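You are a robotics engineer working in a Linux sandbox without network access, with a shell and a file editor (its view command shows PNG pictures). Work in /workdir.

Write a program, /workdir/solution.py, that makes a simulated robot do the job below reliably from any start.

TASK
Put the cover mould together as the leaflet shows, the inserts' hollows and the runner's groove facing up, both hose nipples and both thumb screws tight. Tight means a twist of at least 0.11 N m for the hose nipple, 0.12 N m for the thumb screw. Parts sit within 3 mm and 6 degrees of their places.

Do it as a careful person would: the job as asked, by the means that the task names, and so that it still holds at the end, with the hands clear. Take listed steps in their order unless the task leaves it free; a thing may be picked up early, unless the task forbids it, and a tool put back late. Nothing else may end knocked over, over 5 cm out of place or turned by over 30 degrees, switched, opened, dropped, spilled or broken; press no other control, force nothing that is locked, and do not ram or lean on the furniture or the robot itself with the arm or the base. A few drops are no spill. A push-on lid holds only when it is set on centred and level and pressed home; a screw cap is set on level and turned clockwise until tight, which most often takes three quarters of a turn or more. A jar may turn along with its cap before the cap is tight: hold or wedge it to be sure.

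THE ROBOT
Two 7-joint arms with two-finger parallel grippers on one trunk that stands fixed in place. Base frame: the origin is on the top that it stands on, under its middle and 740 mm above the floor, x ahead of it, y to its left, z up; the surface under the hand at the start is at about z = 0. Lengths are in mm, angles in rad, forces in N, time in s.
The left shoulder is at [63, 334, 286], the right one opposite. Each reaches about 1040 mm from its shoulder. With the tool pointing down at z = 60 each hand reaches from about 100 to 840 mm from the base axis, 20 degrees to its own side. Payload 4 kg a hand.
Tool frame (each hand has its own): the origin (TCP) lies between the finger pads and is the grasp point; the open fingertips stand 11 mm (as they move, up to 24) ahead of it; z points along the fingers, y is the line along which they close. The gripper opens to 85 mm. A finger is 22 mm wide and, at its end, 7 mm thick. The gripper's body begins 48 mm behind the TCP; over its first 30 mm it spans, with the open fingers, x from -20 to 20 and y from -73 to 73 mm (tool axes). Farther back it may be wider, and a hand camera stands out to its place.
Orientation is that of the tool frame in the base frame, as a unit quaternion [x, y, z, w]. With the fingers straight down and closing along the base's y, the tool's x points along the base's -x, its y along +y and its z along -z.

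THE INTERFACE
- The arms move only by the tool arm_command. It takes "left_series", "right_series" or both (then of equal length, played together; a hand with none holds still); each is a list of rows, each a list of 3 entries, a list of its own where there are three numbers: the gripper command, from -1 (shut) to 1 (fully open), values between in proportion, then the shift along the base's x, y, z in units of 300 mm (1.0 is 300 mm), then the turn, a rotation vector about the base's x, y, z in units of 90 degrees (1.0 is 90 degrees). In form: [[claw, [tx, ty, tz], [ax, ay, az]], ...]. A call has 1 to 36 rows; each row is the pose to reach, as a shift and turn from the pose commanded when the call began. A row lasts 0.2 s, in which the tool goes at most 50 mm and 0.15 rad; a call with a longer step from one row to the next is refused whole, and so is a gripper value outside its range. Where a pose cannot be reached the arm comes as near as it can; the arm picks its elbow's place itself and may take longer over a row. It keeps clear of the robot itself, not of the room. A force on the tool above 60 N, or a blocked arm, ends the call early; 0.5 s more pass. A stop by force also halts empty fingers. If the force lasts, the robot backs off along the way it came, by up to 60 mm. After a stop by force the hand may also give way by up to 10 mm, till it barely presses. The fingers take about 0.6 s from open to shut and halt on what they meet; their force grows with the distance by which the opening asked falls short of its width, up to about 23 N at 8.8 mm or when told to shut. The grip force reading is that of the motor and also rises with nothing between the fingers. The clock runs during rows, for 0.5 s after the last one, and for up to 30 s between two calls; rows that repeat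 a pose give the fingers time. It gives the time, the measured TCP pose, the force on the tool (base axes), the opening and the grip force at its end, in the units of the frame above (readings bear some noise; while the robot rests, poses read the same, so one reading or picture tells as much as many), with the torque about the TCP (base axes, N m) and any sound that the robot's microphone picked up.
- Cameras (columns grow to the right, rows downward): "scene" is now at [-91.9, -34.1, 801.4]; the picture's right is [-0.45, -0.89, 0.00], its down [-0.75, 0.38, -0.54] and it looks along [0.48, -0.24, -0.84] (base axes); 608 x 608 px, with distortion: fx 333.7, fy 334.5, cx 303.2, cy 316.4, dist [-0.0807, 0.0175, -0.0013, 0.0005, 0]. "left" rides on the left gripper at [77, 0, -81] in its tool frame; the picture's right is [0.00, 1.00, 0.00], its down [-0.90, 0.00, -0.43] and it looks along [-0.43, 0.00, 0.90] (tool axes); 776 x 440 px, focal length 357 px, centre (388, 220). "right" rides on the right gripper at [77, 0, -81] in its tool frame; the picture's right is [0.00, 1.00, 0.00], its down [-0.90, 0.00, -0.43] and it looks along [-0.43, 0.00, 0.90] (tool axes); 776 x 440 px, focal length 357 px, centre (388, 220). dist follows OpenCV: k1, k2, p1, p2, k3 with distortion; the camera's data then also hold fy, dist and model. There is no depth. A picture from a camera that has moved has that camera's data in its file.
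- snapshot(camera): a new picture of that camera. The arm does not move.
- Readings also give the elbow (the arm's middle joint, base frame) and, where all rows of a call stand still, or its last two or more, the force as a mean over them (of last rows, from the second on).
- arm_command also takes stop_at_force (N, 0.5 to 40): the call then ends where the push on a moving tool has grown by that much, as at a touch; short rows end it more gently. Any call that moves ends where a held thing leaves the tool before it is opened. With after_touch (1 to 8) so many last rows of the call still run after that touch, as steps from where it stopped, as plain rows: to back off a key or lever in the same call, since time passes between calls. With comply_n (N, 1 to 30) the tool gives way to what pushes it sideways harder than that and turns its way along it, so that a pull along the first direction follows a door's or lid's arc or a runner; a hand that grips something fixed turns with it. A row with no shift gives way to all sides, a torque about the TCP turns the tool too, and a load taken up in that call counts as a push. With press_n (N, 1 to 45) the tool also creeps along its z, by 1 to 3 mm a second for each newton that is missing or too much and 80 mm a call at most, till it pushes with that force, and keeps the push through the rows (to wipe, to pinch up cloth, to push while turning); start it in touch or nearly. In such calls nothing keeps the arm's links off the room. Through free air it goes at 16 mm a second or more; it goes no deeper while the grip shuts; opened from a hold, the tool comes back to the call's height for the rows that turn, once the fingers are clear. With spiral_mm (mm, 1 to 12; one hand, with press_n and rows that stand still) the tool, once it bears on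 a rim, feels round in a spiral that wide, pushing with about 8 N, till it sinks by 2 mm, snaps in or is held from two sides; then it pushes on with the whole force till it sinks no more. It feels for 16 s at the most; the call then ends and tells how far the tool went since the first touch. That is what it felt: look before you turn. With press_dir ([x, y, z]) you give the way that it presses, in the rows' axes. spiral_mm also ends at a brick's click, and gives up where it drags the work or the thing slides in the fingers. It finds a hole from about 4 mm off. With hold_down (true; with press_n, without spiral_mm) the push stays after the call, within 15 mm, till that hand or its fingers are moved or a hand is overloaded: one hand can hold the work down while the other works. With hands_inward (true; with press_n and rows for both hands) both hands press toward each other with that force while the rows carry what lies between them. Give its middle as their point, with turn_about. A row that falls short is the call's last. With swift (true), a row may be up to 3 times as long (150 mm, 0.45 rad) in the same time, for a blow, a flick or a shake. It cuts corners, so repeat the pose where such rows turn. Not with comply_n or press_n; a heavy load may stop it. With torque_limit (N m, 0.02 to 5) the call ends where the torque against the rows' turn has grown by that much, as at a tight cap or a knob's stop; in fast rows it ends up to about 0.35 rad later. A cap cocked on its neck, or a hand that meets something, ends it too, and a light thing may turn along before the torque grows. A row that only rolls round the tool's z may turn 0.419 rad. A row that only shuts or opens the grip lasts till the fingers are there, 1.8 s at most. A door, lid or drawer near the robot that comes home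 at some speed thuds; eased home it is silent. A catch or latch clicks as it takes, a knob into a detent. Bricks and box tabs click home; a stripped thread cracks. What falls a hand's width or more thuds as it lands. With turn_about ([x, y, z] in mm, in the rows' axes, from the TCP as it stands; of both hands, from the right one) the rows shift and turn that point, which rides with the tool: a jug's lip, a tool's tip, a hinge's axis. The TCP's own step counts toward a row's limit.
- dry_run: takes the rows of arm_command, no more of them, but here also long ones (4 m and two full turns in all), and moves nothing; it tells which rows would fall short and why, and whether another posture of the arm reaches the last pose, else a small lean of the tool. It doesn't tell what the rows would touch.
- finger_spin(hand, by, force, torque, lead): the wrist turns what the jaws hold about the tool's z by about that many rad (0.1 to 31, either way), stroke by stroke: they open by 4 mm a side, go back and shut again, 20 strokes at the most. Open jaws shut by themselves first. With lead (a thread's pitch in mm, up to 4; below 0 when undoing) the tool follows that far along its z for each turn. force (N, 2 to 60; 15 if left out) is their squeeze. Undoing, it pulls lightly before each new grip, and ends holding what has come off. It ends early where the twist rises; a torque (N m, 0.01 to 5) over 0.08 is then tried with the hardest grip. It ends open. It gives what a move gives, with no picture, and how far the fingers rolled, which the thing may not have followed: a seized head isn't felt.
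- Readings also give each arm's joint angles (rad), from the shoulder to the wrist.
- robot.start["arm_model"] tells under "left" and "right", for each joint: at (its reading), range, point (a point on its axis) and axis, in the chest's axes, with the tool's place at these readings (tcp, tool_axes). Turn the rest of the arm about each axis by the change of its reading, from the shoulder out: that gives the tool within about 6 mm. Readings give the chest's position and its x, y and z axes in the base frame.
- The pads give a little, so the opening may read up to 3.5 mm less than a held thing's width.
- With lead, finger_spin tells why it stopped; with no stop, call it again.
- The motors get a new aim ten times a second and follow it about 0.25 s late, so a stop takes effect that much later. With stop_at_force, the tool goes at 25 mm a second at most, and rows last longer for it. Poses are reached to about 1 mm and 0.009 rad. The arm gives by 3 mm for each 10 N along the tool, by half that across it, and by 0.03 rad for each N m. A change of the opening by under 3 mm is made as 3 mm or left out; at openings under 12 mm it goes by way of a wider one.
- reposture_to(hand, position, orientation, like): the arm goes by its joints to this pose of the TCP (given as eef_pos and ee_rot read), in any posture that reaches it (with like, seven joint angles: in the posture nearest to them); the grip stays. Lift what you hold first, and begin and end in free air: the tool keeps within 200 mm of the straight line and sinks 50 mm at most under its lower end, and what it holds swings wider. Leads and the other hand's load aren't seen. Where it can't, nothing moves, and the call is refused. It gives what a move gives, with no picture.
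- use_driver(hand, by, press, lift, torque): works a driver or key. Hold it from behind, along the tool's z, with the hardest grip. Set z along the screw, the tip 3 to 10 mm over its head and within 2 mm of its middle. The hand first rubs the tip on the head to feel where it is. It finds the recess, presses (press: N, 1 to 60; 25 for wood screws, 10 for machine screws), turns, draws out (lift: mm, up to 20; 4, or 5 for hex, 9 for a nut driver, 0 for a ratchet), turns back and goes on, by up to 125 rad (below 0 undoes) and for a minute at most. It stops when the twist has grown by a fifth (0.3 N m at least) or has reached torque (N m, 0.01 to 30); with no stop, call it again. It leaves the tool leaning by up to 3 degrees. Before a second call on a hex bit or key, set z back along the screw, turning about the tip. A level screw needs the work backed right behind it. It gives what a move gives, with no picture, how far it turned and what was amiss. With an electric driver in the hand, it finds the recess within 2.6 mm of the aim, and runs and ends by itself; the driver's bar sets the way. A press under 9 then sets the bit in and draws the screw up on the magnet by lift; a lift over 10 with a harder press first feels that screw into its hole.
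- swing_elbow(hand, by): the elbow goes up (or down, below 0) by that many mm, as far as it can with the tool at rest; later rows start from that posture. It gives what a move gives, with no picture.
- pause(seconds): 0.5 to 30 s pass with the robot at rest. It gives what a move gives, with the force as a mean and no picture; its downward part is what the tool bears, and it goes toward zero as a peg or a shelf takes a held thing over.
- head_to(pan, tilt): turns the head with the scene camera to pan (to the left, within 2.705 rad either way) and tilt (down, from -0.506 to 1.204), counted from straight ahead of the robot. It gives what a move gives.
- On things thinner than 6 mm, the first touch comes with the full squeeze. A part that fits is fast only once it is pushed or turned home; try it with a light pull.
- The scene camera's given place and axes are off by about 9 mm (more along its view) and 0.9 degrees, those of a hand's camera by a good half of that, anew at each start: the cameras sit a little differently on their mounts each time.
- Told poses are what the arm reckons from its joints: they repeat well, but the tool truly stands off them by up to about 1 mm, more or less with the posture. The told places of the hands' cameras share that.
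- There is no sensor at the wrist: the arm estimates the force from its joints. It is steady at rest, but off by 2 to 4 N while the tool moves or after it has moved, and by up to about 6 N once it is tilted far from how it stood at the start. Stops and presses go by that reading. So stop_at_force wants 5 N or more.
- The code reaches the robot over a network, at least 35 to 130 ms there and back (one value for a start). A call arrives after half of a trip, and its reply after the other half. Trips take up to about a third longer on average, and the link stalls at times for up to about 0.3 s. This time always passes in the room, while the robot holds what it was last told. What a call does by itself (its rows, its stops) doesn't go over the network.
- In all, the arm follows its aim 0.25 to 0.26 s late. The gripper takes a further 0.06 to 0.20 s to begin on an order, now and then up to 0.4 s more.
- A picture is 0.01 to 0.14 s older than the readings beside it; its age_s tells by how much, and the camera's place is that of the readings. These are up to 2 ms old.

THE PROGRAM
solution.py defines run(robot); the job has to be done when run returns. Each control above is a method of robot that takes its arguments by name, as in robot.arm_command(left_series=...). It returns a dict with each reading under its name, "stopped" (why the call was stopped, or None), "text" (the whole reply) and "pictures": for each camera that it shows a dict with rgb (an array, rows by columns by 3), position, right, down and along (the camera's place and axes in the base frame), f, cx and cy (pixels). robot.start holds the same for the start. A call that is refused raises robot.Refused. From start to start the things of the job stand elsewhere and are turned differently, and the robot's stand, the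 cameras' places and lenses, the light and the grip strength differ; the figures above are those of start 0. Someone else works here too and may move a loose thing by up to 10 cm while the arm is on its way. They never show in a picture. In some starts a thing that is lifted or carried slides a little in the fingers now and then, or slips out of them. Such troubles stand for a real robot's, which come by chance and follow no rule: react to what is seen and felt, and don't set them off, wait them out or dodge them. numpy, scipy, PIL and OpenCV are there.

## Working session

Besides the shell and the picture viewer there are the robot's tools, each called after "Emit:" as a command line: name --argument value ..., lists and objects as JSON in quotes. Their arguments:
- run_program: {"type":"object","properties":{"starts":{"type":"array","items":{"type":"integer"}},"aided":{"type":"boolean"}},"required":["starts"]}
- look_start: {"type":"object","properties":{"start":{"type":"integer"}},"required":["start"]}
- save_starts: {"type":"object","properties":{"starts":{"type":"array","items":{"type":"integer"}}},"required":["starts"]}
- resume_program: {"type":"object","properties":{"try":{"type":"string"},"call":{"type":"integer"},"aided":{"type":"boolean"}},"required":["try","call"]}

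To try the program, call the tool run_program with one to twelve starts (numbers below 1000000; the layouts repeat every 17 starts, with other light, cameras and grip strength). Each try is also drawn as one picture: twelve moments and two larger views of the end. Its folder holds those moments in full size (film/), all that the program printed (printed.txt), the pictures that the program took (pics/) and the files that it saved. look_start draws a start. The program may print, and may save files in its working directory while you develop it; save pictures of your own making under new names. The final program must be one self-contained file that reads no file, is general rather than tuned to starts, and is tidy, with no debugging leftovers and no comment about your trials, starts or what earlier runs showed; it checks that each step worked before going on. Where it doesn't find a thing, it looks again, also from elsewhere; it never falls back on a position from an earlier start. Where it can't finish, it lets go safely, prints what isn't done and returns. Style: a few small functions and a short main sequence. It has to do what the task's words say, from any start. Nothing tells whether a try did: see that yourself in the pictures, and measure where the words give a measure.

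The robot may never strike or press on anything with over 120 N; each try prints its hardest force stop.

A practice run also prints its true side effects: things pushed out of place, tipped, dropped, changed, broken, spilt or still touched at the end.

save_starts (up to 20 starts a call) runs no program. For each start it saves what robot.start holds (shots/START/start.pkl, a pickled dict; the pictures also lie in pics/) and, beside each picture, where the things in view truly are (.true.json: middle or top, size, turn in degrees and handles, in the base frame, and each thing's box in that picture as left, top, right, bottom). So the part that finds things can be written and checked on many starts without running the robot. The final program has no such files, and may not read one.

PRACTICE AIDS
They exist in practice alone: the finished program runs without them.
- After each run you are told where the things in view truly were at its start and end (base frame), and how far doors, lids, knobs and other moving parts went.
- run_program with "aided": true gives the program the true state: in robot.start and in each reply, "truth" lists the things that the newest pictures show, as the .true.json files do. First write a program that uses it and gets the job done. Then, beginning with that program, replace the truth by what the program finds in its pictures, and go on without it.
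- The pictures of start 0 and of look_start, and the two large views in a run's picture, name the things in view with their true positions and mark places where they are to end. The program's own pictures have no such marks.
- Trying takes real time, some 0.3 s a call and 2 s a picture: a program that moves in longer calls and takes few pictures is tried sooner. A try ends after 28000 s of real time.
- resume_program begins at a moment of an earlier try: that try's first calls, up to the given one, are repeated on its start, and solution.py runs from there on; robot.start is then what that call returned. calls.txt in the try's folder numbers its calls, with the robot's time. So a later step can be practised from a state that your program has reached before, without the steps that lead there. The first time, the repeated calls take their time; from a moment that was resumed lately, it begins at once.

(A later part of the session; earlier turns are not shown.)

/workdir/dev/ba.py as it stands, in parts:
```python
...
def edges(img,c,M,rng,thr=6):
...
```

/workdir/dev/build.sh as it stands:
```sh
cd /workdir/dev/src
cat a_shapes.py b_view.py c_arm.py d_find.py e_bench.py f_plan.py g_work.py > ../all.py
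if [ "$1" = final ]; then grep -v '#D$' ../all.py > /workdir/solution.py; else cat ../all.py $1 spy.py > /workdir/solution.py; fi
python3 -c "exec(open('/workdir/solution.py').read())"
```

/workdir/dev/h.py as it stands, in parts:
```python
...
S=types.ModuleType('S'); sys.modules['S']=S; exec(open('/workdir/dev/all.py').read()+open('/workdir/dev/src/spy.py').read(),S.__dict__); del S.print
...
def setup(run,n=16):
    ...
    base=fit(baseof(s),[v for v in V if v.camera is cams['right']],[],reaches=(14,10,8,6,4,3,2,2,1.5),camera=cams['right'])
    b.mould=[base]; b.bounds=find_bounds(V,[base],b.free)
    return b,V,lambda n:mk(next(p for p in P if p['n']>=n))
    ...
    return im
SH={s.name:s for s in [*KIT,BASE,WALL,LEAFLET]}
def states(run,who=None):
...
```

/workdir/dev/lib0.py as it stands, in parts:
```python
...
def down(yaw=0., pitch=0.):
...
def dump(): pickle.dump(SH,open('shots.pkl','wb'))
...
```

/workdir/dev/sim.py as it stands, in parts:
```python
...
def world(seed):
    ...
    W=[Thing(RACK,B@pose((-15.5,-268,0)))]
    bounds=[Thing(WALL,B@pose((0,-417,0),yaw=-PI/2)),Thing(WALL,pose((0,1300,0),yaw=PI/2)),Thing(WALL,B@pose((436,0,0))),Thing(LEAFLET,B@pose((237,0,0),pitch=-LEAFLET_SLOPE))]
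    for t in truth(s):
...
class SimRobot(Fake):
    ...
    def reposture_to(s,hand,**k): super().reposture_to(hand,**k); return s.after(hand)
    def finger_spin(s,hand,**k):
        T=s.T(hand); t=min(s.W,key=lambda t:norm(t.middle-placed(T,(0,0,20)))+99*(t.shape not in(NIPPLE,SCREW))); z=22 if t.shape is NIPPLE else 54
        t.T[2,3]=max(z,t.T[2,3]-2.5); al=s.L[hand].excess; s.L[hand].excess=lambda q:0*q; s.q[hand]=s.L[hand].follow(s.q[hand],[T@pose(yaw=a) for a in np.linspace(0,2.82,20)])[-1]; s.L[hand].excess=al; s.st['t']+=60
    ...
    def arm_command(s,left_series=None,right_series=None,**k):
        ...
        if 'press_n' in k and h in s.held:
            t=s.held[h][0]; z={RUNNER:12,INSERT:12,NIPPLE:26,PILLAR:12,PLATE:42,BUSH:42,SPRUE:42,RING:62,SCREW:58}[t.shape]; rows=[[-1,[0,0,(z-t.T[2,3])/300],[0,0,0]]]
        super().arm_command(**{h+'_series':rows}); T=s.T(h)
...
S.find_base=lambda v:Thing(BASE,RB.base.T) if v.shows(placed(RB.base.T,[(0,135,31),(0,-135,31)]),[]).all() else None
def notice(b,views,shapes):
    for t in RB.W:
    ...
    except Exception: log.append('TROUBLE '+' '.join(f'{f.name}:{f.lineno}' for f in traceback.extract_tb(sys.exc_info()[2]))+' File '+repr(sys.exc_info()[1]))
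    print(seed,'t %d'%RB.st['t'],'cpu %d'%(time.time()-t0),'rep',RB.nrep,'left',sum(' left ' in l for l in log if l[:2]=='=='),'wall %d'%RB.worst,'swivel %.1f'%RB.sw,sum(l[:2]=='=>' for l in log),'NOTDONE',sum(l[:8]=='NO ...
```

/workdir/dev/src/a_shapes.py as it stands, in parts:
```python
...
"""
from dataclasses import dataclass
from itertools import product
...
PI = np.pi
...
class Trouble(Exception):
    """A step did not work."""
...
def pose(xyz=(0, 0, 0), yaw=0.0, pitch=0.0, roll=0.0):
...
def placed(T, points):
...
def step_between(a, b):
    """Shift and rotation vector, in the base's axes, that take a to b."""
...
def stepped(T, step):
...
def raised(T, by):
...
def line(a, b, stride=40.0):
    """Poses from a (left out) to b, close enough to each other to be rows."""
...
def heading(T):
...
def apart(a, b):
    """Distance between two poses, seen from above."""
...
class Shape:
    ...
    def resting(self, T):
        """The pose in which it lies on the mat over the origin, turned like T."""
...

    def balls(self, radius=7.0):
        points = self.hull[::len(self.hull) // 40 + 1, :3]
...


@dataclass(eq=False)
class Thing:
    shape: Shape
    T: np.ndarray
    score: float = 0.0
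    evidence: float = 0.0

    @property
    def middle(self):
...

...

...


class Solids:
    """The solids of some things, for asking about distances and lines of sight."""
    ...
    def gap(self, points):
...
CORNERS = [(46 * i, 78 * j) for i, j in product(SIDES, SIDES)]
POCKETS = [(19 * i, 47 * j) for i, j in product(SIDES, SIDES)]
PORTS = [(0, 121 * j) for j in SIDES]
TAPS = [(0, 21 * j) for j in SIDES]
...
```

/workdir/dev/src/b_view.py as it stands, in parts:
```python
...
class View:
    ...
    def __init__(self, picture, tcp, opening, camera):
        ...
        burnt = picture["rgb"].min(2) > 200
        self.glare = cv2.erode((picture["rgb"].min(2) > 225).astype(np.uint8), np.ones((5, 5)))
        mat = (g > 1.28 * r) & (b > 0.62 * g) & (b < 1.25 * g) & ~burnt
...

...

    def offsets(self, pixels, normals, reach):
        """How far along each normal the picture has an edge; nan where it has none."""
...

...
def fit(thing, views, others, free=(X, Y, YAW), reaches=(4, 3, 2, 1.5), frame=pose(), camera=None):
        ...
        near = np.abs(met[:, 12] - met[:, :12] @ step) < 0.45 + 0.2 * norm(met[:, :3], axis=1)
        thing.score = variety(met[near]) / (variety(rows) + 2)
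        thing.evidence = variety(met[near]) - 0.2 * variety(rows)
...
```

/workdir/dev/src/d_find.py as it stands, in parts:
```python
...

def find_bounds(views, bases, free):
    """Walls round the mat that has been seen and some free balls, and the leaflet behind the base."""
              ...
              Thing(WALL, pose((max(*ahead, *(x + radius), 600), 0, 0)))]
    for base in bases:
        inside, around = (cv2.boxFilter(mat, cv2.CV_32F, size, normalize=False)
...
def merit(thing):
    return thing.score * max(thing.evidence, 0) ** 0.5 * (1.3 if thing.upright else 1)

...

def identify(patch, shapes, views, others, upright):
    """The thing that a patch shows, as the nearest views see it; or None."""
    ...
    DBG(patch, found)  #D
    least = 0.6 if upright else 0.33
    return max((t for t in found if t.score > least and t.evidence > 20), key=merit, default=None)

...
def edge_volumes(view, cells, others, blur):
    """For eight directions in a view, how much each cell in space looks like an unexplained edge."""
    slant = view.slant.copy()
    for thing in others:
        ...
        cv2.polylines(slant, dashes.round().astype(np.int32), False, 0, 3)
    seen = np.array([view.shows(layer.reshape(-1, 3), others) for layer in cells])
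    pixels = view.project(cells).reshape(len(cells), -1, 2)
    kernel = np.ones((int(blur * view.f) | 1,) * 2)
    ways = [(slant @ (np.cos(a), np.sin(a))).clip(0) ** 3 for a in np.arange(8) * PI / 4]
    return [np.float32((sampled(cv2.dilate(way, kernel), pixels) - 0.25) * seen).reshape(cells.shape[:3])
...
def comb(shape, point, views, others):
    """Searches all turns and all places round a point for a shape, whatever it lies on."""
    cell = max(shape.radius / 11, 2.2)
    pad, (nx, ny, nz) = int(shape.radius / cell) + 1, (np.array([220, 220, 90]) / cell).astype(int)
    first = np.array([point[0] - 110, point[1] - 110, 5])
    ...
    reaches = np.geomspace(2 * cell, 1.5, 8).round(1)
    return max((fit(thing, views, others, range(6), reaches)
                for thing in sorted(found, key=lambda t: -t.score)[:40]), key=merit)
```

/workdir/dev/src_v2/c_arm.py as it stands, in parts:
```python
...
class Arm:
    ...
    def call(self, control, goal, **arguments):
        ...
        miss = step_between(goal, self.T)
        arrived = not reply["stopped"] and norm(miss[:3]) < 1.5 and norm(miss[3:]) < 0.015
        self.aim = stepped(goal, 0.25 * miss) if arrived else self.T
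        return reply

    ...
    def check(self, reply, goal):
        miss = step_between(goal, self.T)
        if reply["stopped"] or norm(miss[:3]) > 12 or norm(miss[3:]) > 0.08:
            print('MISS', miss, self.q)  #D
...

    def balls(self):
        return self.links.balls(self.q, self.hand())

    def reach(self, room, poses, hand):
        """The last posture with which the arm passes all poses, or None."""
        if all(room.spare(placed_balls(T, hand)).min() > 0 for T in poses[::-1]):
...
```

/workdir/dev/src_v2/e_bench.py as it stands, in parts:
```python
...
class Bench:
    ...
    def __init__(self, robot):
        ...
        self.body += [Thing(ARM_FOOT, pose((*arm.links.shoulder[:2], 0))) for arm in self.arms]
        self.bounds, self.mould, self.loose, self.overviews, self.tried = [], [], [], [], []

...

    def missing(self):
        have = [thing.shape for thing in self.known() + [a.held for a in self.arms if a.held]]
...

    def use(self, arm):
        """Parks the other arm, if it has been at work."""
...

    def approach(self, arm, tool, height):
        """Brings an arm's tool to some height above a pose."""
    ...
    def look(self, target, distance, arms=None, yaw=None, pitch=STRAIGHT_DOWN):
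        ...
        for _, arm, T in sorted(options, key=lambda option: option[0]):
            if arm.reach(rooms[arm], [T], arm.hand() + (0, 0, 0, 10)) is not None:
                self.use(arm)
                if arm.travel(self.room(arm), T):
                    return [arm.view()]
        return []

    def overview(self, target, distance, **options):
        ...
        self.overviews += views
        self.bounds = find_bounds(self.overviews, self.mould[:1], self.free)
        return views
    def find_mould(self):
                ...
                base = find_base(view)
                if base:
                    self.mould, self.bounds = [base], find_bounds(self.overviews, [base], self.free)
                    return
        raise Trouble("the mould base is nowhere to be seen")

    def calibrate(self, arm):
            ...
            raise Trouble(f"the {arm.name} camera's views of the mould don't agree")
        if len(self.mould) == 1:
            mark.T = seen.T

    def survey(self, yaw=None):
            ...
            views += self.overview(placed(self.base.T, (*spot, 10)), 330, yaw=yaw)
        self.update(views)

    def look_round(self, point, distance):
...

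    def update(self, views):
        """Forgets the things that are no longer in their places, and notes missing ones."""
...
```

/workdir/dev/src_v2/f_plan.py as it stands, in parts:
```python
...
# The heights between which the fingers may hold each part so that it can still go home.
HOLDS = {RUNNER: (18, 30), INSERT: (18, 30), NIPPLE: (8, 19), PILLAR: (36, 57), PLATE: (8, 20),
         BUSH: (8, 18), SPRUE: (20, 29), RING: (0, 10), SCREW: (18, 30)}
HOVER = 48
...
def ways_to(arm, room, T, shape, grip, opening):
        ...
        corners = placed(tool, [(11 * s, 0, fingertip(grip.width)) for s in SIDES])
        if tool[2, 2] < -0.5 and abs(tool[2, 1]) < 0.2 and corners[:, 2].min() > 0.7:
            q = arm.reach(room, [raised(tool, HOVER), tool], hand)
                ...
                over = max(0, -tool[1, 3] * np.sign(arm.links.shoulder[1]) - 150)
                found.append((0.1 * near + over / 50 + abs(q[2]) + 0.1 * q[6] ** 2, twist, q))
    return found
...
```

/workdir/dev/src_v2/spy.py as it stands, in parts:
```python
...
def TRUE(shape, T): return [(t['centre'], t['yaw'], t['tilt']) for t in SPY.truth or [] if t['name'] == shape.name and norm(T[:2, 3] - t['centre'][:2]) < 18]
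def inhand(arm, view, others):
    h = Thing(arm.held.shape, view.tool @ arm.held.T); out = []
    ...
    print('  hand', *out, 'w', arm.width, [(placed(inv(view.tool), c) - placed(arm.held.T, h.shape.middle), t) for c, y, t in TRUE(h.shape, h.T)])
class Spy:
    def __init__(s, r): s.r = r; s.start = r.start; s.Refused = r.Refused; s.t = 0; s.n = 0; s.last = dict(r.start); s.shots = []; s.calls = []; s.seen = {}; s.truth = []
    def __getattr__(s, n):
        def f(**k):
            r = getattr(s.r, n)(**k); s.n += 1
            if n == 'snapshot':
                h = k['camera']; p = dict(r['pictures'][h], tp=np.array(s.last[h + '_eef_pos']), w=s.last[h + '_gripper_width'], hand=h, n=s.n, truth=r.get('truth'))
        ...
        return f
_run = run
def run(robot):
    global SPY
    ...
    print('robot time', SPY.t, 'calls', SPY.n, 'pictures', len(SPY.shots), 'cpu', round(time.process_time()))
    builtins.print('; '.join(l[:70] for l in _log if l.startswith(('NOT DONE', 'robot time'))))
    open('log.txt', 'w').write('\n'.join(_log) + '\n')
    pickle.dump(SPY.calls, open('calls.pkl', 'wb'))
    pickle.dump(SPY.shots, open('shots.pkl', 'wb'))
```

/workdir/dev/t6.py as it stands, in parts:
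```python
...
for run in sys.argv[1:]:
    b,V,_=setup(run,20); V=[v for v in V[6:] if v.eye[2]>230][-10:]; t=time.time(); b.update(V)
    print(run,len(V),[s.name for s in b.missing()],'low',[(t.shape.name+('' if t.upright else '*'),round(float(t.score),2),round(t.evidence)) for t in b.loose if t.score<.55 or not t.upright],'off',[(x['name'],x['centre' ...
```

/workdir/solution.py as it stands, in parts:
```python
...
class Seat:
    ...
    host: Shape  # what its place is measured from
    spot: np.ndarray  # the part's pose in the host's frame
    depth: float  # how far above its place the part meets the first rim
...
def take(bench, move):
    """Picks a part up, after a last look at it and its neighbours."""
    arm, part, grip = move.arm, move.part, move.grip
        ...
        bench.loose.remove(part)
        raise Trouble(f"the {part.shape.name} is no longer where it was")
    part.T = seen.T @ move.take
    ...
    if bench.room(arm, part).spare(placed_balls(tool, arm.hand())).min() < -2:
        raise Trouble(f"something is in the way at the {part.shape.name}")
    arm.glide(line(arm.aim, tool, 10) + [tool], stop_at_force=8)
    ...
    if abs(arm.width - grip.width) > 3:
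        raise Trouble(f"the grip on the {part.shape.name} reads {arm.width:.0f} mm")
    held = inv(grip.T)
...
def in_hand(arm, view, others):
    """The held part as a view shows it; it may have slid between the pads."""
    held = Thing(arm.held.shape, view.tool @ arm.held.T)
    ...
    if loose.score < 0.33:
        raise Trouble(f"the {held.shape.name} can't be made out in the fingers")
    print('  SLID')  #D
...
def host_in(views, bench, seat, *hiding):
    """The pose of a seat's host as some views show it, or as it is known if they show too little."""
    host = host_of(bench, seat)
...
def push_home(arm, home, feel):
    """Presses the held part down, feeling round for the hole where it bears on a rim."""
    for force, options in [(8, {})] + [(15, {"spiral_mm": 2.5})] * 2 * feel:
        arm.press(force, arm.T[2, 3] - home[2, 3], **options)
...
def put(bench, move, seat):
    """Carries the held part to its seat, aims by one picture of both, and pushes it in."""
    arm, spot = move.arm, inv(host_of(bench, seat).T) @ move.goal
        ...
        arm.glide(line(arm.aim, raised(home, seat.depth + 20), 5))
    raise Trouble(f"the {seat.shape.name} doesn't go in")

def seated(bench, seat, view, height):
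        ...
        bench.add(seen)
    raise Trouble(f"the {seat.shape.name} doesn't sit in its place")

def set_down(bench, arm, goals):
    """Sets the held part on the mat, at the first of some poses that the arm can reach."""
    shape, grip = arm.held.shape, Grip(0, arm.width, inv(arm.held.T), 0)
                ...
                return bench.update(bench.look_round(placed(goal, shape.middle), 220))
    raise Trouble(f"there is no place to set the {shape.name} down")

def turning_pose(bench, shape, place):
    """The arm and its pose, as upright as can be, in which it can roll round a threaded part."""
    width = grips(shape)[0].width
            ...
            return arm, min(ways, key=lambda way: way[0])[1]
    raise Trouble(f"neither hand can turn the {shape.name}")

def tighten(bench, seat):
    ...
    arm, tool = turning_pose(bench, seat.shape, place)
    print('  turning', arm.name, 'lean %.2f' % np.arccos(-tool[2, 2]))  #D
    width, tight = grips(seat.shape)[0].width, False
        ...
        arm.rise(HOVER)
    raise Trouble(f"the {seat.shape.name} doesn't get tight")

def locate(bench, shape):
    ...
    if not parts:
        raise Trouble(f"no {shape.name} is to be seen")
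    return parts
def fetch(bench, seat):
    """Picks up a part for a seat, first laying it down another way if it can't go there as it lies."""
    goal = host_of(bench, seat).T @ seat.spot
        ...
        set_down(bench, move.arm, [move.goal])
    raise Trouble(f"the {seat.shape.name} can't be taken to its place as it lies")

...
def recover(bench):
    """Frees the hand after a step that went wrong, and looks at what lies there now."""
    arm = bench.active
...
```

View /workdir/view/m.png

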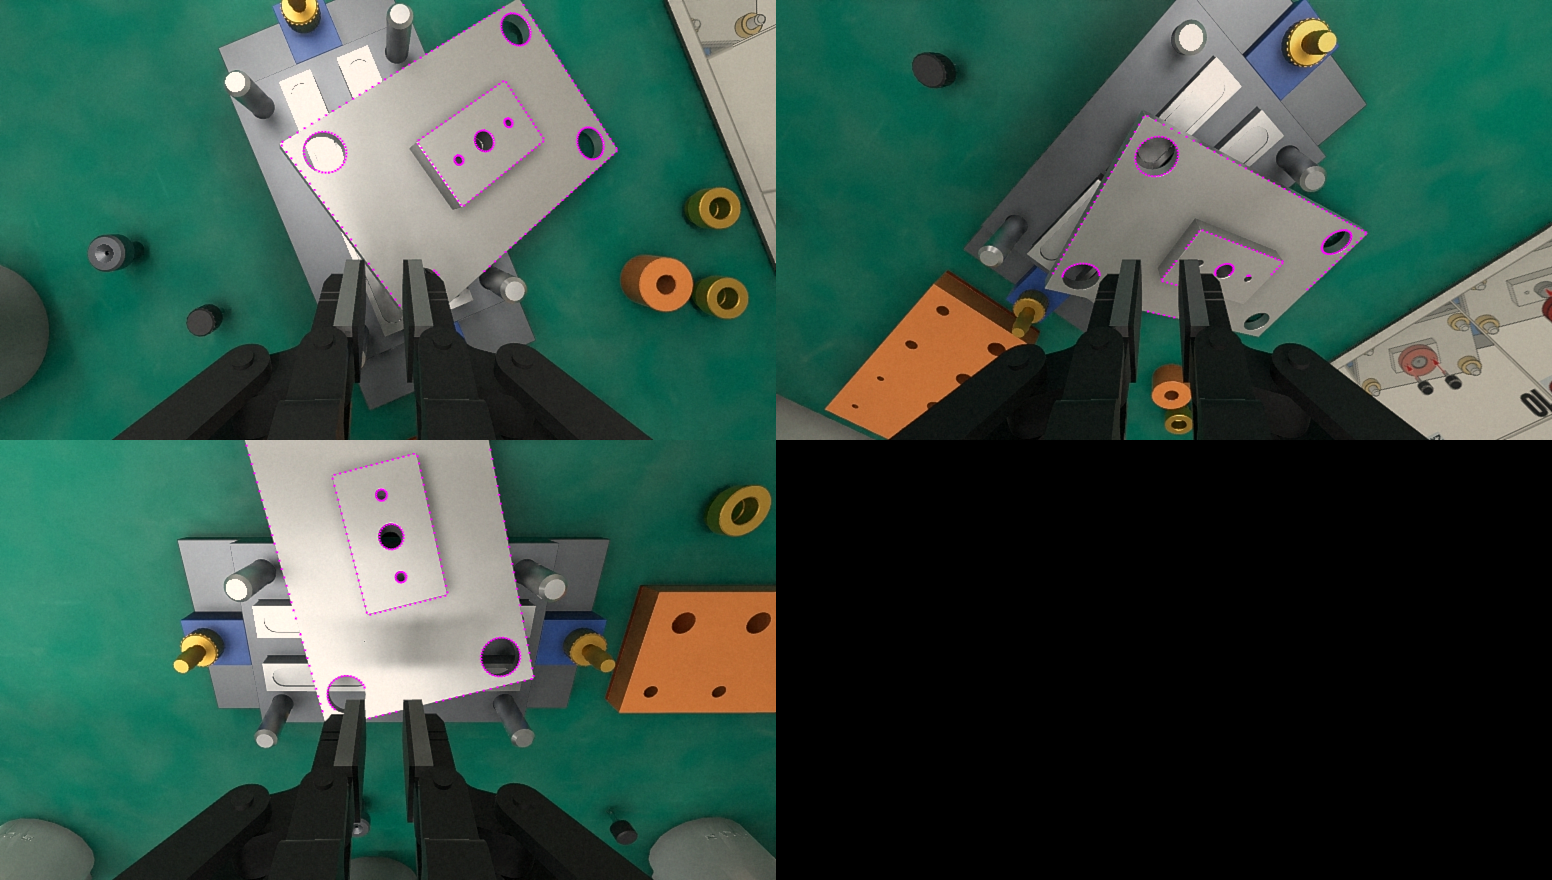

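```bash
cd /workdir/dev && cat > ed.py <<'E'
def ed(p,*pairs):
    p='/workdir/dev/src/'+p; s=open(p).read()
    for a,b in zip(pairs[::2],pairs[1::2]):
        if isinstance(a,tuple):
            i=s.index(a[0]); j=s.index(a[1],i) if a[1] else len(s); s=s[:i]+b+s[j:]
        else:
            assert a in s,a; s=s.replace(a,b)
    open(p,'w').write(s)
E
python3 - <<'E'
from ed import ed
ed('a_shapes.py','''    score: float = 0.0
    evidence: float = 0.0
''','''    score: float = 0.0  # the share of its edges that the pictures show
    sight: float = 0.0  # how many edge points they should show

    @property
    def evidence(self):
        return (self.score - 0.2) * self.sight
''',('    def balls(self, radius=7.0)','\n\n@dataclass'),'''    def balls(self):
        """Balls (x, y, z, radius) along its edges."""
        picks = np.unique(self.hull[:, :3] // 11, axis=0, return_index=True)[1]
        return np.c_[self.hull[picks, :3], np.full(len(picks), 7.0)]
''','from dataclasses','from copy import copy\nfrom dataclasses')
ed('b_view.py',('        thing.score = variety(met','    return thing'),'''        thing.sight = variety(rows) + 2
        thing.score = variety(met[near]) / thing.sight
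''','''    def offsets(self''','''    def without(self, things):
        """The same view, blind to the edges of some things."""
        view = copy(self)
        view.blind = self.blind.copy()
        for thing in things:
            _, pixels, normals = self.edges_of(thing, things)
            dashes = pixels[:, None] + normals[:, None, ::-1] * [(4, -4), (-4, 4)]
            cv2.polylines(view.blind, dashes.round().astype(np.int32), False, 1, 3)
        view.slant = self.slant * (view.blind == 0)[..., None]
        return view

    def offsets(self''','self.glare','self.blind')
ed('d_find.py','def find_bounds(views, bases, free)','def find_bounds(views, base, free)','    for base in bases:','    if base:',
('    slant = view.slant.copy()','    seen = np.array([view.shows'),'','(slant @ (np','(view.slant @ (np',
'''    cell = max(shape.radius / 11, 2.2)
''','''    views, cell = [view.without(others) for view in views], max(shape.radius / 11, 2.2)
''',('    return max((fit(thing, views, others, range(6), reaches)',None),'''    best = max((fit(thing, views, others, range(6), reaches)
                for thing in sorted(found, key=lambda t: -t.score)[:40]), key=merit)
    plain = fit(best, views, [], (), [1.5])
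    print('  comb', shape.name, best.middle, best.T[:3, 2], '%.2f %d %d' % (best.score, best.sight, plain.sight), TRUE(shape, best.T @ pose(shape.middle)))  #D
    return best if best.score > 0.5 and best.evidence > max(40, 0.2 * plain.sight) else None
''','def identify(patch, shapes, views, others, upright):','def identify(patch, shapes, views, others, upright, least):','    least = 0.6 if upright else 0.33\n','')
ed('c_arm.py',('        arrived = not reply','        return reply'),'''        arrived = norm(miss[:3]) < 1.5 and norm(miss[3:]) < 0.015
        pushed = norm(self.force) > 9 and len(arguments) == 1
        self.aim = self.T if reply["stopped"] or not (arrived or pushed) else stepped(goal, arrived * miss / 4)
''','norm(miss[:3]) > 12 or norm(miss[3:]) > 0.08','norm(miss[:3]) > 7 or norm(miss[3:]) > 0.06')
ed('f_plan.py','abs(tool[2, 1]) < 0.2 and','abs(tool[2, 1]) < 0.6 and','0.1 * near + over / 50 +','0.1 * near + over / 50 + 20 * abs(tool[2, 1]) +',
'NIPPLE: (8, 19)','NIPPLE: (7.5, 18.3)','SCREW: (18, 30)','SCREW: (17.7, 29)')
ed('e_bench.py',('        self.bounds, self.mould,','    def missing'),'''        self.base, self.filled, self.tight = None, {}, []
        self.bounds, self.loose, self.overviews, self.tried, self.mistaken = [], [], [], [], []

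    @property
    def mould(self):
        return [self.base, *self.filled.values()] if self.base else []

    def known(self, *without):
        return [thing for thing in self.mould + self.loose if thing not in without]

''',('    def use(self, arm)','    def approach'),'''    def park(self):
        """Takes the arm that has been at work out of the way."""
        for T, _ in self.berths(self.active) if self.active else ():
            if self.active.travel(self.room(self.active), T):
                break

    def use(self, arm):
        if arm is not self.active:
            self.park()
        self.active = arm
        if self.base and not arm.camera.calibrated:
            self.calibrate(arm)

''','''                if arm.travel(self.room(arm), T):
''','''                if arm.travel(self.room(arm), T):
                    if not arm.held and arm.opening < 85:
                        arm.grip(85)
''','''            if arm.reach(rooms[arm], [T], arm.hand() + (0, 0, 0, 10)) is not None:''','''            if arm.reach(rooms[arm], [T], hand_balls(85) + (0, 0, 0, 10)) is not None:''',
'find_bounds(self.overviews, self.mould[:1], self.free)','find_bounds(self.overviews, self.base, self.free)',
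'self.mould, self.bounds = [base], find_bounds(self.overviews, [base], self.free)','self.base, self.bounds = base, find_bounds(self.overviews, base, self.free)',
'        if len(self.mould) == 1:\n','        if not self.filled:\n',
'        self.update(views)\n','        self.update(views, 0.36)\n',
('    def update(self',None),'''    def search(self, point):
        """Looks round a point and notes the missing parts there, however they lie."""
        point = np.array([point[0], point[1], 20])
        views = self.look_round(point, 250)
        self.update(views, 0.65)
        for shape in self.missing():
            if views and shape in HOLDS:
                self.add(comb(shape, point, views, self.known() + self.bounds), views)
        return views

    def update(self, views, least):
        """Forgets the things that are no longer in their places, and notes missing ones on the mat."""
        for thing in self.loose[:]:
            near = showing(views, thing.middle, self.known(thing) + self.body + self.bounds)
            if sum(300 / norm(view.eye - thing.middle) for view in near) > 1.2:
                seen = fit(thing, near, self.known(thing))
                if seen.score < 0.22 and seen.sight > 30:
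                    print('  gone', thing.shape.name, thing.middle, round(seen.score, 2), len(near), TRUE(thing.shape, thing.T @ pose(thing.shape.middle)))  #D
                    self.loose.remove(thing)
        self.notice(views, [PLATE, RACK], least)
        for rack, socket in product([t for t in self.loose if t.shape is RACK], SOCKETS):
            pillar = Thing(PILLAR, rack.T @ pose(socket))
            if PILLAR in self.missing() and all(apart(t.T, pillar.T) > 10 for t in self.known(rack)):
                pillar = best_fit([pillar], views, self.known(), 4)
                self.add(pillar if pillar.score > 0.45 and pillar.evidence > 25 else None, views)
        self.notice(views, list(KIT)[2:], least)

    def notice(self, views, shapes, least):
        """Notes the things on the mat: first those that plainly stand upright, then the rest."""
        found = strays(views, self.known(), self.body + self.bounds) if self.missing() else []
        for upright, least in ((True, 0.65), (False, least)):
            wanted, tried = [shape for shape in shapes if shape in self.missing()], []
            for patch in found if wanted else ():
                if (sum(norm(patch.spot - spot) < 20 for spot in tried) < 3
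                        and patch.share(patch.view.covered(self.known(), 7)) < 0.5):
                    tried.append(patch.spot)
                    self.add(identify(patch, wanted, views, self.known() + self.bounds, upright, least), views)

    def add(self, thing, views):
        """Notes a thing; of more than the kit has of its kind, the least likely is dropped."""
        if thing and sum(t.shape is thing.shape and apart(t.T, thing.T) < 3 for t in self.mistaken) < 2:
            thing.T = right_way_up(thing, showing(views, thing.middle, []), self.known()).T
            self.loose.append(thing)
            if len(self.overviews) > 11 or len(self.mould) > 1: print('  found', thing.shape.name, thing.middle, thing.T[:3, 2], round(thing.score, 2), TRUE(thing.shape, thing.T @ pose(thing.shape.middle)))  #D
            if sum(t.shape is thing.shape for t in self.known()) > KIT[thing.shape]:
                alike = [t for t in self.loose if t.shape is thing.shape]
                self.loose.remove(min(alike, key=merit))
''')
E
cat > src/g_work.py <<'E'


# ---------------------------------------------------------------- handling

@dataclass(eq=False)
class Seat:
    shape: Shape
    host: Shape  # what its place is measured from
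    spot: np.ndarray  # the part's pose in the host's frame
    depth: float  # how far above its place the part meets the first rim
    pitch: float = 0.0  # of its thread
    thread: float = 0.0  # how far it has to be screwed down


SEATS = (
    [Seat(RUNNER, BASE, pose((0, 0, 12)), 18)]
    + [Seat(INSERT, BASE, pose((*p, 12)), 18) for p in POCKETS]
    + [Seat(NIPPLE, BASE, pose((*p, 22.6)), 7.4, 1.25, 3.75) for p in PORTS]
    + [Seat(PILLAR, BASE, pose((*p, 12)), 18) for p in CORNERS]
    + [Seat(PLATE, BASE, pose((0, 0, 42)), 30)]
    + [Seat(BUSH, PLATE, pose((*p, 0)), 30) for p in CORNERS]
    + [Seat(SPRUE, PLATE, pose(), 20), Seat(RING, PLATE, pose((0, 0, 20)), 10)]
    + [Seat(SCREW, RING, pose((*p, -4.4)), 14.4, 0.8, 4) for p in TAPS])
TIGHT = 0.2  # N m, with a margin over the 0.11 and 0.12 that are asked for
SPIN = 16.8  # rad at a time


def host_of(bench, seat):
    return next(thing for thing in bench.mould if thing.shape is seat.host)


def host_in(views, bench, seat, *hiding):
    """The pose of a seat's host as some views show it, or as it is known if they show too little."""
    host = host_of(bench, seat)
    seen = best_fit([host], views, bench.known(host) + list(hiding), 3)
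    print('  host', d6(host.T, seen.T)[[0, 1, 5]], round(seen.score, 2), round(seen.evidence))  #D
    return seen.T if seen.score > 0.4 and seen.evidence > 15 else host.T


def take(bench, move):
    """Picks a part up, after a last look at it and its neighbours."""
    arm, part, grip = move.arm, move.part, move.grip
    bench.tried.append(move)
    bench.use(arm)
    arm.opening = move.opening
    bench.approach(arm, part.T @ move.take @ grip.T, HOVER)
    view = arm.view()
    seen = best_fit([part], [view], bench.known(part), 8)
    print('  pre', d6(part.T, seen.T), round(seen.score, 2))  #D
    if seen.score < 0.4:
        bench.loose.remove(part)
        bench.mistaken.append(part)
        raise Trouble(f"the {part.shape.name} is no longer where it was")
    part.T = seen.T @ move.take
    tool = part.T @ grip.T
    bench.update([view], 0.5)
    if bench.room(arm, part).spare(placed_balls(tool, arm.hand())).min() < -2:
        raise Trouble(f"something is in the way at the {part.shape.name}")
    arm.glide(line(arm.aim, tool, 10) + [tool], stop_at_force=8)
    arm.grip(0)
    bench.loose = [thing for thing in bench.loose if thing is not part]
    if abs(arm.width - grip.width) > 3:
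        raise Trouble(f"the grip on the {part.shape.name} reads {arm.width:.0f} mm")
    held = inv(grip.T)
    held[[0, 2], 3] = (inv(arm.T) @ part.T)[[0, 2], 3] - (0, 0.4)
    arm.held = Thing(part.shape, held)
    arm.rise(HOVER)


def in_hand(arm, view):
    """The held part as a view shows it; it may have slid between the pads."""
    held = Thing(arm.held.shape, view.tool @ arm.held.T)
    firm = fit(held, [view], [], frame=view.tool)
    pads = view.tool @ pose((0, 0, fingertip(arm.width) - 5))
    tried = [Thing(held.shape, pads @ pose((0, 0, z), pitch=a) @ inv(pads) @ held.T)
             for z, a in product(range(-6, 13, 3), np.arange(-8, 9) * 0.08)]
    tried = sorted((slid(t, [view], [], 6) for t in tried), key=lambda t: -t.score)
    loose = max((fit(t, [view], [], (X, Y, Z, PITCH), (6, 4, 3, 2, 2, 1.5), view.tool)
                 for t in [firm] + tried[:6]), key=lambda t: t.score - norm(t.middle - held.middle) / 100)
    print('  hand', *[(step_between(arm.held.T @ pose(held.shape.middle), inv(view.tool) @ g.T @ pose(held.shape.middle))[[0, 2, 4]] * [1, 1, 57.3], round(float(g.score), 2)) for g in (firm, loose)], arm.width, [(placed(inv(view.tool), c) - placed(arm.held.T, held.shape.middle), t) for c, y, t in TRUE(held.shape, held.T)])  #D
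    alike = norm(loose.middle - firm.middle) < 2 and norm(step_between(firm.T, loose.T)[3:]) < 0.025
    if firm.score > 0.4 and (alike or firm.score > 0.85 * loose.score):
        return firm
    if loose.score < 0.45:
        raise Trouble(f"the {held.shape.name} can't be made out in the fingers")
    print('  SLID')  #D
    arm.held.T = inv(view.tool) @ loose.T
    return loose


def push_home(arm, home, feel):
    """Presses the held part down, feeling round where it bears on a rim; gives the height left."""
    for force, options in [(8, {})] + [(15, {"spiral_mm": 2.5})] * 2 * feel:
        arm.press(force, arm.T[2, 3] - home[2, 3], **options)
        print('  pressed', options, step_between(home, arm.T) * [1, 1, 1, 57, 57, 57], arm.force, arm.width)  #D
        if arm.width < 3:
            raise Trouble(f"the {arm.held.shape.name} has left the fingers")
        if arm.T[2, 3] - home[2, 3] < 1.7:
            break
    return arm.T[2, 3] - home[2, 3]


def let_go(arm):
    arm.grip(arm.width + 8)
    arm.held = None
    arm.rise(HOVER)


def put(bench, move, seat):
    """Carries the held part to its seat, aims by one picture of both, and pushes it in."""
    arm, spot = move.arm, inv(host_of(bench, seat).T) @ move.goal
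    short = max(move.grip.short, seat.thread)
    bench.approach(arm, move.goal @ inv(arm.held.T), seat.depth + 20)
    for _ in range(3):
        view = arm.view()
        part = in_hand(arm, view)
        home = host_in([view], bench, seat, part) @ spot @ inv(part.T) @ view.tool
        if bench.room(arm).spare(placed_balls(raised(home, short), hand_balls(arm.width))).min() < -4:
            raise Trouble(f"the {seat.shape.name} has slid too far in the fingers")
        if norm(step_between(arm.aim, home)[3:]) > 0.06:
            bench.approach(arm, home, seat.depth + 20)
            continue
        above = raised(home, seat.depth + 2)
        arm.glide(line(arm.aim, above, 5) + [above])
        if push_home(arm, raised(home, short), seat.shape is not PLATE) < np.clip(seat.depth / 3, 2, 5):
            bench.filled[seat] = Thing(seat.shape, raised(move.goal, seat.thread))
            return let_go(arm)
        arm.glide(line(arm.aim, raised(home, seat.depth + 20), 5))
    raise Trouble(f"the {seat.shape.name} doesn't go in")


def set_down(bench, arm, goals):
    """Sets the held part on the mat, at the first of some poses that the arm can reach."""
    shape, grip = arm.held.shape, Grip(0, arm.width, inv(arm.held.T), 0)
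    for goal in goals:
        ways = ways_to(arm, bench.room(arm), goal, shape, grip, arm.width + 8)
        for _, twist, _ in sorted(ways, key=lambda way: way[0])[:2]:
            tool = goal @ twist @ grip.T
            if arm.travel(bench.room(arm), raised(tool, 25), 25):
                arm.rows(line(arm.aim, raised(tool, -2), 4), stop_at_force=5)
                return let_go(arm)
    raise Trouble(f"there is no place to set the {shape.name} down")


# ---------------------------------------------------------------- checking

def check(bench, seat, views):
    """Makes sure that a part sits in its seat; where the views leave a doubt, it is examined."""
    part = bench.filled[seat]
    others, place = bench.known(part), host_in(views, bench, seat) @ seat.spot
    for height in np.unique(np.linspace(0, seat.thread, 3)):
        seen = best_fit([Thing(seat.shape, raised(place, height))], views, others, 3)
        print('  seat', height, d6(place, seen.T)[[0, 1, 5]], round(seen.score, 2), TRUE(seat.shape, place))  #D
        if seen.score > 0.45 and sits(right_way_up(seen, views, others), raised(place, height), 1.3):
            part.T = seen.T
            return
    examine(bench, seat)


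def sits(part, place, within):
    turned = 0 if part.shape.round else abs(np.sin(heading(inv(place) @ part.T)))
    return (norm(part.middle - placed(place, part.shape.middle)) < within
            and np.hypot(np.arccos(min(part.T[2, 2], 1)), turned) < 0.085)


def examine(bench, seat):
    """How high a part stands in its seat, by three close views; if it's out of place, the seat is vacant."""
    part, top = bench.filled[seat], (0, 0, seat.shape.height)
    views = bench.look_round(placed(part.T, top), 130 + seat.shape.radius)
    others, place = bench.known(part), host_in(views, bench, seat) @ seat.spot
    askew = [Thing(seat.shape, stepped(place, (0, 0, z, a, b, 0)))
             for z in np.arange(0, seat.depth + 4, 4) for a, b in product((0, -0.2, 0.2), repeat=2)]
    seen = right_way_up(best_fit(askew, views, others, 6, range(6)), views, others)
    height = seen.middle[2] - placed(place, seat.shape.middle)[2]
    print('  examined', seat.shape.name, d6(place, seen.T), round(seen.score, 2), TRUE(seat.shape, place))  #D
    if seen.score > 0.35 and sits(seen, raised(place, np.clip(height, 0, seat.thread)), 2.4):
        part.T = pose((*seen.middle[:2], part.T[2, 3]), heading(seen.T))
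        return height
    del bench.filled[seat]
    bench.add(seen if seen.score > 0.55 else None, views)
    raise Trouble(f"the {seat.shape.name} doesn't sit in its place")


def inspect(bench):
    """Looks round the mould, and examines the parts that don't seem to be as they were."""
    views = bench.look_round(placed(bench.base.T, (0, 0, 40)), 250)
    for seat, part in list(bench.filled.items()):
        seen = fit(part, views, bench.known(part))
        print('  inspect', seat.shape.name, '%.1f %.2f %d' % (apart(seen.T, part.T), seen.score, seen.sight))  #D
        if seen.sight > 60 and not seat.thread and (seen.score < 0.4 or not sits(seen, part.T, 2)):
            examine(bench, seat)


# ---------------------------------------------------------------- tightening

def turning_pose(bench, shape, place):
    """The arm and its pose, as upright as can be, in which it can roll round a threaded part."""
    width = grips(shape)[0].width
    hand = hand_balls(width + 12)
    for lean, arm in product(np.arange(0, 0.25, 0.03), sorted(bench.arms, key=lambda a: a is not bench.active)):
        point = placed(place, (0, 0, HOLDS[shape][0] + 5 + 15 * lean))
        x, y, _ = point - arm.links.shoulder
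        frame, room, ways = pose(point, np.arctan2(y, x), lean), bench.room(arm), []
        for yaw in np.arange(0, 2 * PI, PI / 8):
            tool = frame @ pose(yaw=yaw, pitch=PI) @ pose((0, 0, 4 - fingertip(width)))
            stroke = [tool @ pose(yaw=a) for a in np.arange(-0.4, 3.3, 0.2)]
            q = arm.reach(room, [raised(tool, HOVER), tool], hand)
            path = q is not None and arm.links.follow(q, stroke)
            if path and room.lets_pass([arm.links.balls(posture, hand) for posture in path]):
                ways.append((abs(q[2]) + abs(q[6] + path[-1][6]), tool))
        if ways:
            return arm, min(ways, key=lambda way: way[0])[1]
    raise Trouble(f"neither hand can turn the {shape.name}")


def spin(bench, seat):
    """Gives a threaded part some turns; tells whether it took the tightening twist."""
    host = host_of(bench, seat).T
    arm, tool = turning_pose(bench, seat.shape, host @ seat.spot)
    print('  turning', arm.name, 'lean %.2f' % np.arccos(-tool[2, 2]))  #D
    bench.use(arm)
    opening = arm.opening = grips(seat.shape)[0].width + 12
    bench.approach(arm, tool, HOVER)
    tool = raised(host_in([arm.view()], bench, seat) @ inv(host) @ tool, 0.9 * SPIN * seat.pitch / (2 * PI))
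    arm.glide(line(arm.aim, tool, 10) + [tool], stop_at_force=8)
    reply = arm.call("finger_spin", tool, hand=arm.name, by=SPIN, force=15, torque=TIGHT, lead=seat.pitch)
    print('  spun', step_between(tool, arm.T)[[0, 1, 2, 5]], arm.q[[2, 6]])  #D
    arm.grip(opening)
    arm.rise(HOVER)
    check(bench, seat, [arm.view()])
    return "twist" in (reply["stopped"] or "")


def tighten(bench, seat):
    """Turns a part that stands in its thread till it takes the tightening twist and is seen to be down."""
    for _ in range(4):
        if spin(bench, seat) and examine(bench, seat) < 1.4:
            return bench.tight.append(seat)
    if examine(bench, seat) > seat.thread - 0.8:
        bench.loose.append(bench.filled.pop(seat))
    raise Trouble(f"the {seat.shape.name} doesn't get tight")


# ---------------------------------------------------------------- the job

def locate(bench, shape):
    """The loose parts of a shape, or those that lie on the mould; if none is known, they are sought."""
    hides = [placed(t.T, (0, y, 0)) for t in bench.known() if t.shape in (BASE, PLATE, RACK) for y in (-50, 50)]
    seeks = [(bench.survey, None), *((bench.search, p) for p in hides), (bench.survey, 1.6), (bench.survey, -1.6)]
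    while not (parts := [thing for thing in bench.loose if thing.shape is shape]):
        if not seeks:
            raise Trouble(f"no {shape.name} is to be seen")
        seek, where = seeks.pop(0)
        print('  seek', shape.name, where, [(t['centre'], t['tilt']) for t in SPY.seen.get(shape.name, [])])  #D
        seek(where)
    mould = Solids(bench.mould)
    return [t for t in parts if mould.gap(placed(t.T, shape.hull[:, :3])).min() < 2] or parts


def fill(bench, seat):
    """Takes a part to a seat, first laying it down another way if it can't go there as it lies."""
    goal = host_of(bench, seat).T @ seat.spot
    for _ in range(4):
        parts = locate(bench, seat.shape)
        direct = plan(bench, parts, [goal], grips(seat.shape))
        move = direct or next(filter(None, (detour(bench, part, goal) for part in parts)), None)
        if not move:
            break
        print('==' if direct else '=>', seat.shape.name, move.arm.name, move.part.middle, move.part.T[2, 2].round(1), 'lean %.2f' % np.arccos(-move.grip.T[2, 2]), 'w', move.grip.width, '#', SPY.n)  #D
        take(bench, move)
        if direct:
            put(bench, move, seat)
            return check(bench, seat, [move.arm.view()])
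        set_down(bench, move.arm, [move.goal])
        bench.search(move.goal[:3, 3])
    raise Trouble(f"the {seat.shape.name} can't be taken to its place as it lies")


def get_ready(bench):
    if not bench.loose and not bench.filled:
        bench.find_mould()
        bench.use(min(bench.arms, key=lambda arm: norm(arm.links.shoulder - bench.base.middle)))
        bench.survey()
        print('missing', [s.name for s in bench.missing()], [(t.shape.name, t.middle.round(), round(float(t.score), 2)) for t in bench.loose if t.score < .45 or not t.upright], '#', SPY.n)  #D


def assemble(bench):
    for seat in SEATS:
        if seat not in bench.filled:
            if seat.shape is PLATE:
                inspect(bench)
            fill(bench, seat)
        if seat.thread and seat not in bench.tight:
            tighten(bench, seat)
    inspect(bench)


def free_hand(bench):
    """Sets down what the hand at work holds, or opens it, and lifts it clear."""
    arm = bench.active
    if arm.held and arm.width > 3:
        shape = arm.held.shape
        rests = shape.rests + [raised(shape.resting(arm.T @ arm.held.T), z) for z in (0, 10)]
        set_down(bench, arm, [T for rest in rests for spot in free_spots(bench, shape) for T in halts(spot, rest)])
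    arm.held = None
    if arm.opening == 0:
        arm.grip(arm.width + 10)
    arm.travel(bench.room(arm), raised(arm.aim, max(140 - arm.aim[2, 3], 0)))


def recover(bench):
    """Frees the hand after a step that went wrong, and looks at what lies there now."""
    free_hand(bench)
    bench.search(placed(bench.active.T, (0, 0, 20)))
    inspect(bench)


def attempt(bench, *steps):
    """Runs some steps and tells whether they worked."""
    try:
        for step in steps:
            step(bench)
    except Trouble as trouble:
        print("Setback:", trouble)
        print('TROUBLE', bench.active.T[:3, 3], bench.active.width, '#', SPY.n)  #D
        if 'to be seen' in str(trouble) or 'as it lies' in str(trouble): bench.hopeless = getattr(bench, 'hopeless', 0) + 1; return bench.hopeless > 1  #D
        return False
    return True


def report(bench):
    for seat in SEATS:
        if seat not in bench.filled:
            print(f"Not done: a {seat.shape.name} is not in its place.")
        elif seat.thread and seat not in bench.tight:
            print(f"Not done: a {seat.shape.name} is not tight.")


def run(robot):
    bench, setbacks = Bench(robot), []
    done = attempt(bench, get_ready, assemble)
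    while not done and setbacks.count(len(bench.filled)) < 8:
        setbacks.append(len(bench.filled))
        done = attempt(bench, get_ready, recover, assemble)
    attempt(bench, free_hand, Bench.park)
    report(bench)
E
python3 - <<'E'
from ed import ed
ed('spy.py',('def inhand(','class Spy'),'',
"            r = getattr(s.r, n)(**k); s.n += 1\n","""            s.n += 1; r = s.inject(k) if n == 'arm_command' else None
            r = r or getattr(s.r, n)(**k)
""","    def __getattr__(s, n):","""    chance = None; armed = False; done = ()
    def inject(s, k):
        key = next(a for a in k if 'series' in a); rows = k[key]; h = key[:-7]; w = s.last[h + '_gripper_width']
        s.chance = s.chance or np.random.default_rng(int(abs(sum(s.start['left_eef_pos'])) * 10) + SALT)
        if rows[-1][0] > -1: s.armed = True
        who = [f.name for f in traceback.extract_stack()]; name = next((l.split()[2] for l in _log[::-1] if l[:2] == '=='), '')
        if rows[-1][0] == -1 and len(rows) > 4 and len(k) == 1 and s.armed and 'put' in who and 'travel' in who:
            s.armed = False
            if s.chance.random() < DROP.get(name, DROP['*']) and name not in s.done:
                s.done += (name,); i = int(len(rows) * s.chance.uniform(.4, .85)); o = (w + 10) / 42.5 - 1
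                s.r.arm_command(**{key: rows[:i] + [[o] + r[1:] for r in rows[i:i + 4]]}); print('DROP', name, i, len(rows))
                return dict(s.r.arm_command(**{key: [[o, [0, 0, .1], [0, 0, 0]]] * 3 + [[-1, [0, 0, .1], [0, 0, 0]]] * 4}), stopped='the held thing left the tool')
    def __getattr__(s, n):""","class Spy:","DROP = {'*': 0}; SALT = 0\nclass Spy:",
"l.startswith(('NOT DONE', 'robot time'))))","l.startswith('robot time')), [l for l in _log if l.startswith('Not done')][:1])",
"    pickle.dump(SPY.calls","    pickle.dump({k: v for k, v in robot.start.items() if k != 'pictures'}, open('start.pkl', 'wb'))\n    pickle.dump(SPY.calls",
"_run = run\n","""_view, _init = Arm.view, Bench.__init__
def _ini(b, r): _init(b, r); SPY.bench = b
def _vw(a):
    import sys
    v = _view(a); b = SPY.bench; L = lambda ts: [(t.shape.name, t.T.copy()) for t in ts if t]
    _states[SPY.n] = dict(who=sys._getframe(1).f_code.co_name, fix=a.camera.fix.copy(), mould=L(b.mould), loose=L(b.loose), bounds=L(b.bounds), held=L([a.held]), q=[x.q for x in b.arms]); return v
_states = {}; Arm.view, Bench.__init__ = _vw, _ini
_run = run
""","    pickle.dump(SPY.shots","    pickle.dump(_states, open('states.pkl', 'wb'))\n    pickle.dump(SPY.shots")
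ed('../h.py','b.mould=[base]; b.bounds=find_bounds(V,[base],b.free)','b.base=base; b.bounds=find_bounds(V,base,b.free)','BASE,WALL,LEAFLET]','BASE,WALL,LEAFLET,NEIGHBOURS]')
ed('../t6.py','b.update(V)','b.update(V,.36)')
ed('../sim.py','z=22 if t.shape is NIPPLE else 54','z=22.6 if t.shape is NIPPLE else 57.6','SCREW:58','SCREW:61.6','def notice(b,views,shapes):','S.comb=lambda *a:None; S.right_way_up=lambda t,*a:t\ndef notice(b,views,shapes,least):',"l[:8]=='NOT DONE'","l[:8]=='Not done'",'pitch=-LEAFLET_SLOPE))]','pitch=-LEAFLET_SLOPE)),Thing(LEAFLET,B@pose((237,780,0),pitch=-LEAFLET_SLOPE))]')
E
sed -i 's|^python3 -c|[ -n "$DROP" ] \&\& sed -i "s/^DROP = .*/DROP = $DROP/" /workdir/solution.py\npython3 -c|' build.sh; sh build.sh; export OMP_NUM_THREADS=1; (timeout 550 python3 sim.py 0 3 4 5 6 8 201 202 > o1 2>&1 & timeout 550 python3 t6.py 011_start20 011_start21 011_start22 011_start10 009_start18 009_start19 009_start24 005_start{0,1,2,3,4,5,8,9,16} > o2 2>&1; wait); cut -c1-330 o1 o2
```

```text
0 t 1200 cpu 28 rep 34 left 0 wall 6 swivel 1.6 0 NOTDONE 0 ['NOWAY right [-1.45 -0.37 -0.84  2.06 -0.28  1.33 -2.43] [ 270.13 -370.61  292.69] [ 292.39 -246.85  422.31] 3.3', 'NOWAY right [-1.45 -0.37 -0.84  2.06 -0.28  1.33 -2.43] [ 270.13 -370.61  292.69] [ 294.18 -244.18  422.31] 2.9']
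3 t 1164 cpu 31 rep 36 left 0 wall 9 swivel 1.6 0 NOTDONE 0 []
4 t 1215 cpu 33 rep 47 left 0 wall 14 swivel 1.4 1 NOTDONE 0 []
5 t 1104 cpu 22 rep 19 left 0 wall 17 swivel 1.1 0 NOTDONE 0 ['NOWAY right [-0.34 -0.02 -0.04  1.75 -0.    1.41 -2.85] [ 351.07 -414.88  345.2 ] [ 359.48 -309.48  413.93] 3.2']
6 t 1183 cpu 28 rep 34 left 1 wall 5 swivel 1.3 0 NOTDONE 0 []
8 t 1129 cpu 28 rep 42 left 0 wall 6 swivel 1.5 0 NOTDONE 0 []
201 t 1644 cpu 89 rep 81 left 3 wall 7 swivel 1.4 6 NOTDONE 0 ['NOWAY right [0.62 0.2  0.29 2.41 0.12 0.69 0.62] [ 256.35 -293.94  124.53] [  83.36 -567.26   81.8 ] 0.3', 'Setback: the right arm has no clear way']
202 t 844 cpu 250 rep 22 left 0 wall 17 swivel 1.2 3 NOTDONE 0 ['Setback: the grip on the sprue bush reads 24 mm', 'TROUBLE [ 188.45 -527.55   33.21] 23.999999999999993 # 0']
```

```bash
cd /workdir/dev && python3 - <<'E'
from ed import ed
ed('spy.py',"l.split()[2] for","l.split()[1][0] + l.split()[2] for","if s.chance.random() < DROP.get(name, DROP['*']) and","if int(abs(sum(s.start['left_eef_pos'])) * 10) % 10 >= CLEAN and s.chance.random() < DROP.get(name, DROP['*']) and","SALT = 0","SALT = 0; CLEAN = 0")
ed('g_work.py','    attempt(bench, free_hand, Bench.park)\n','    if bench.active:\n        attempt(bench, free_hand, Bench.park)\n')
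E
DROP="{'*': .35, 'cinsert': .15, 'gpillar': .15, 'gbush': .15, 'hnipple': .25, 'tscrew': .25}; SALT = 0; CLEAN = 3" sh build.sh; grep -n '^DROP' ../solution.py; export OMP_NUM_THREADS=1; nohup python3 -u t6.py 011_start20 011_start21 011_start22 011_start10 009_start18 009_start19 009_start24 > o2 2>&1 &
```

```text
1626:DROP = {'*': .35, 'cinsert': .15, 'gpillar': .15, 'gbush': .15, 'hnipple': .25, 'tscrew': .25}; SALT = 0; CLEAN = 3
```

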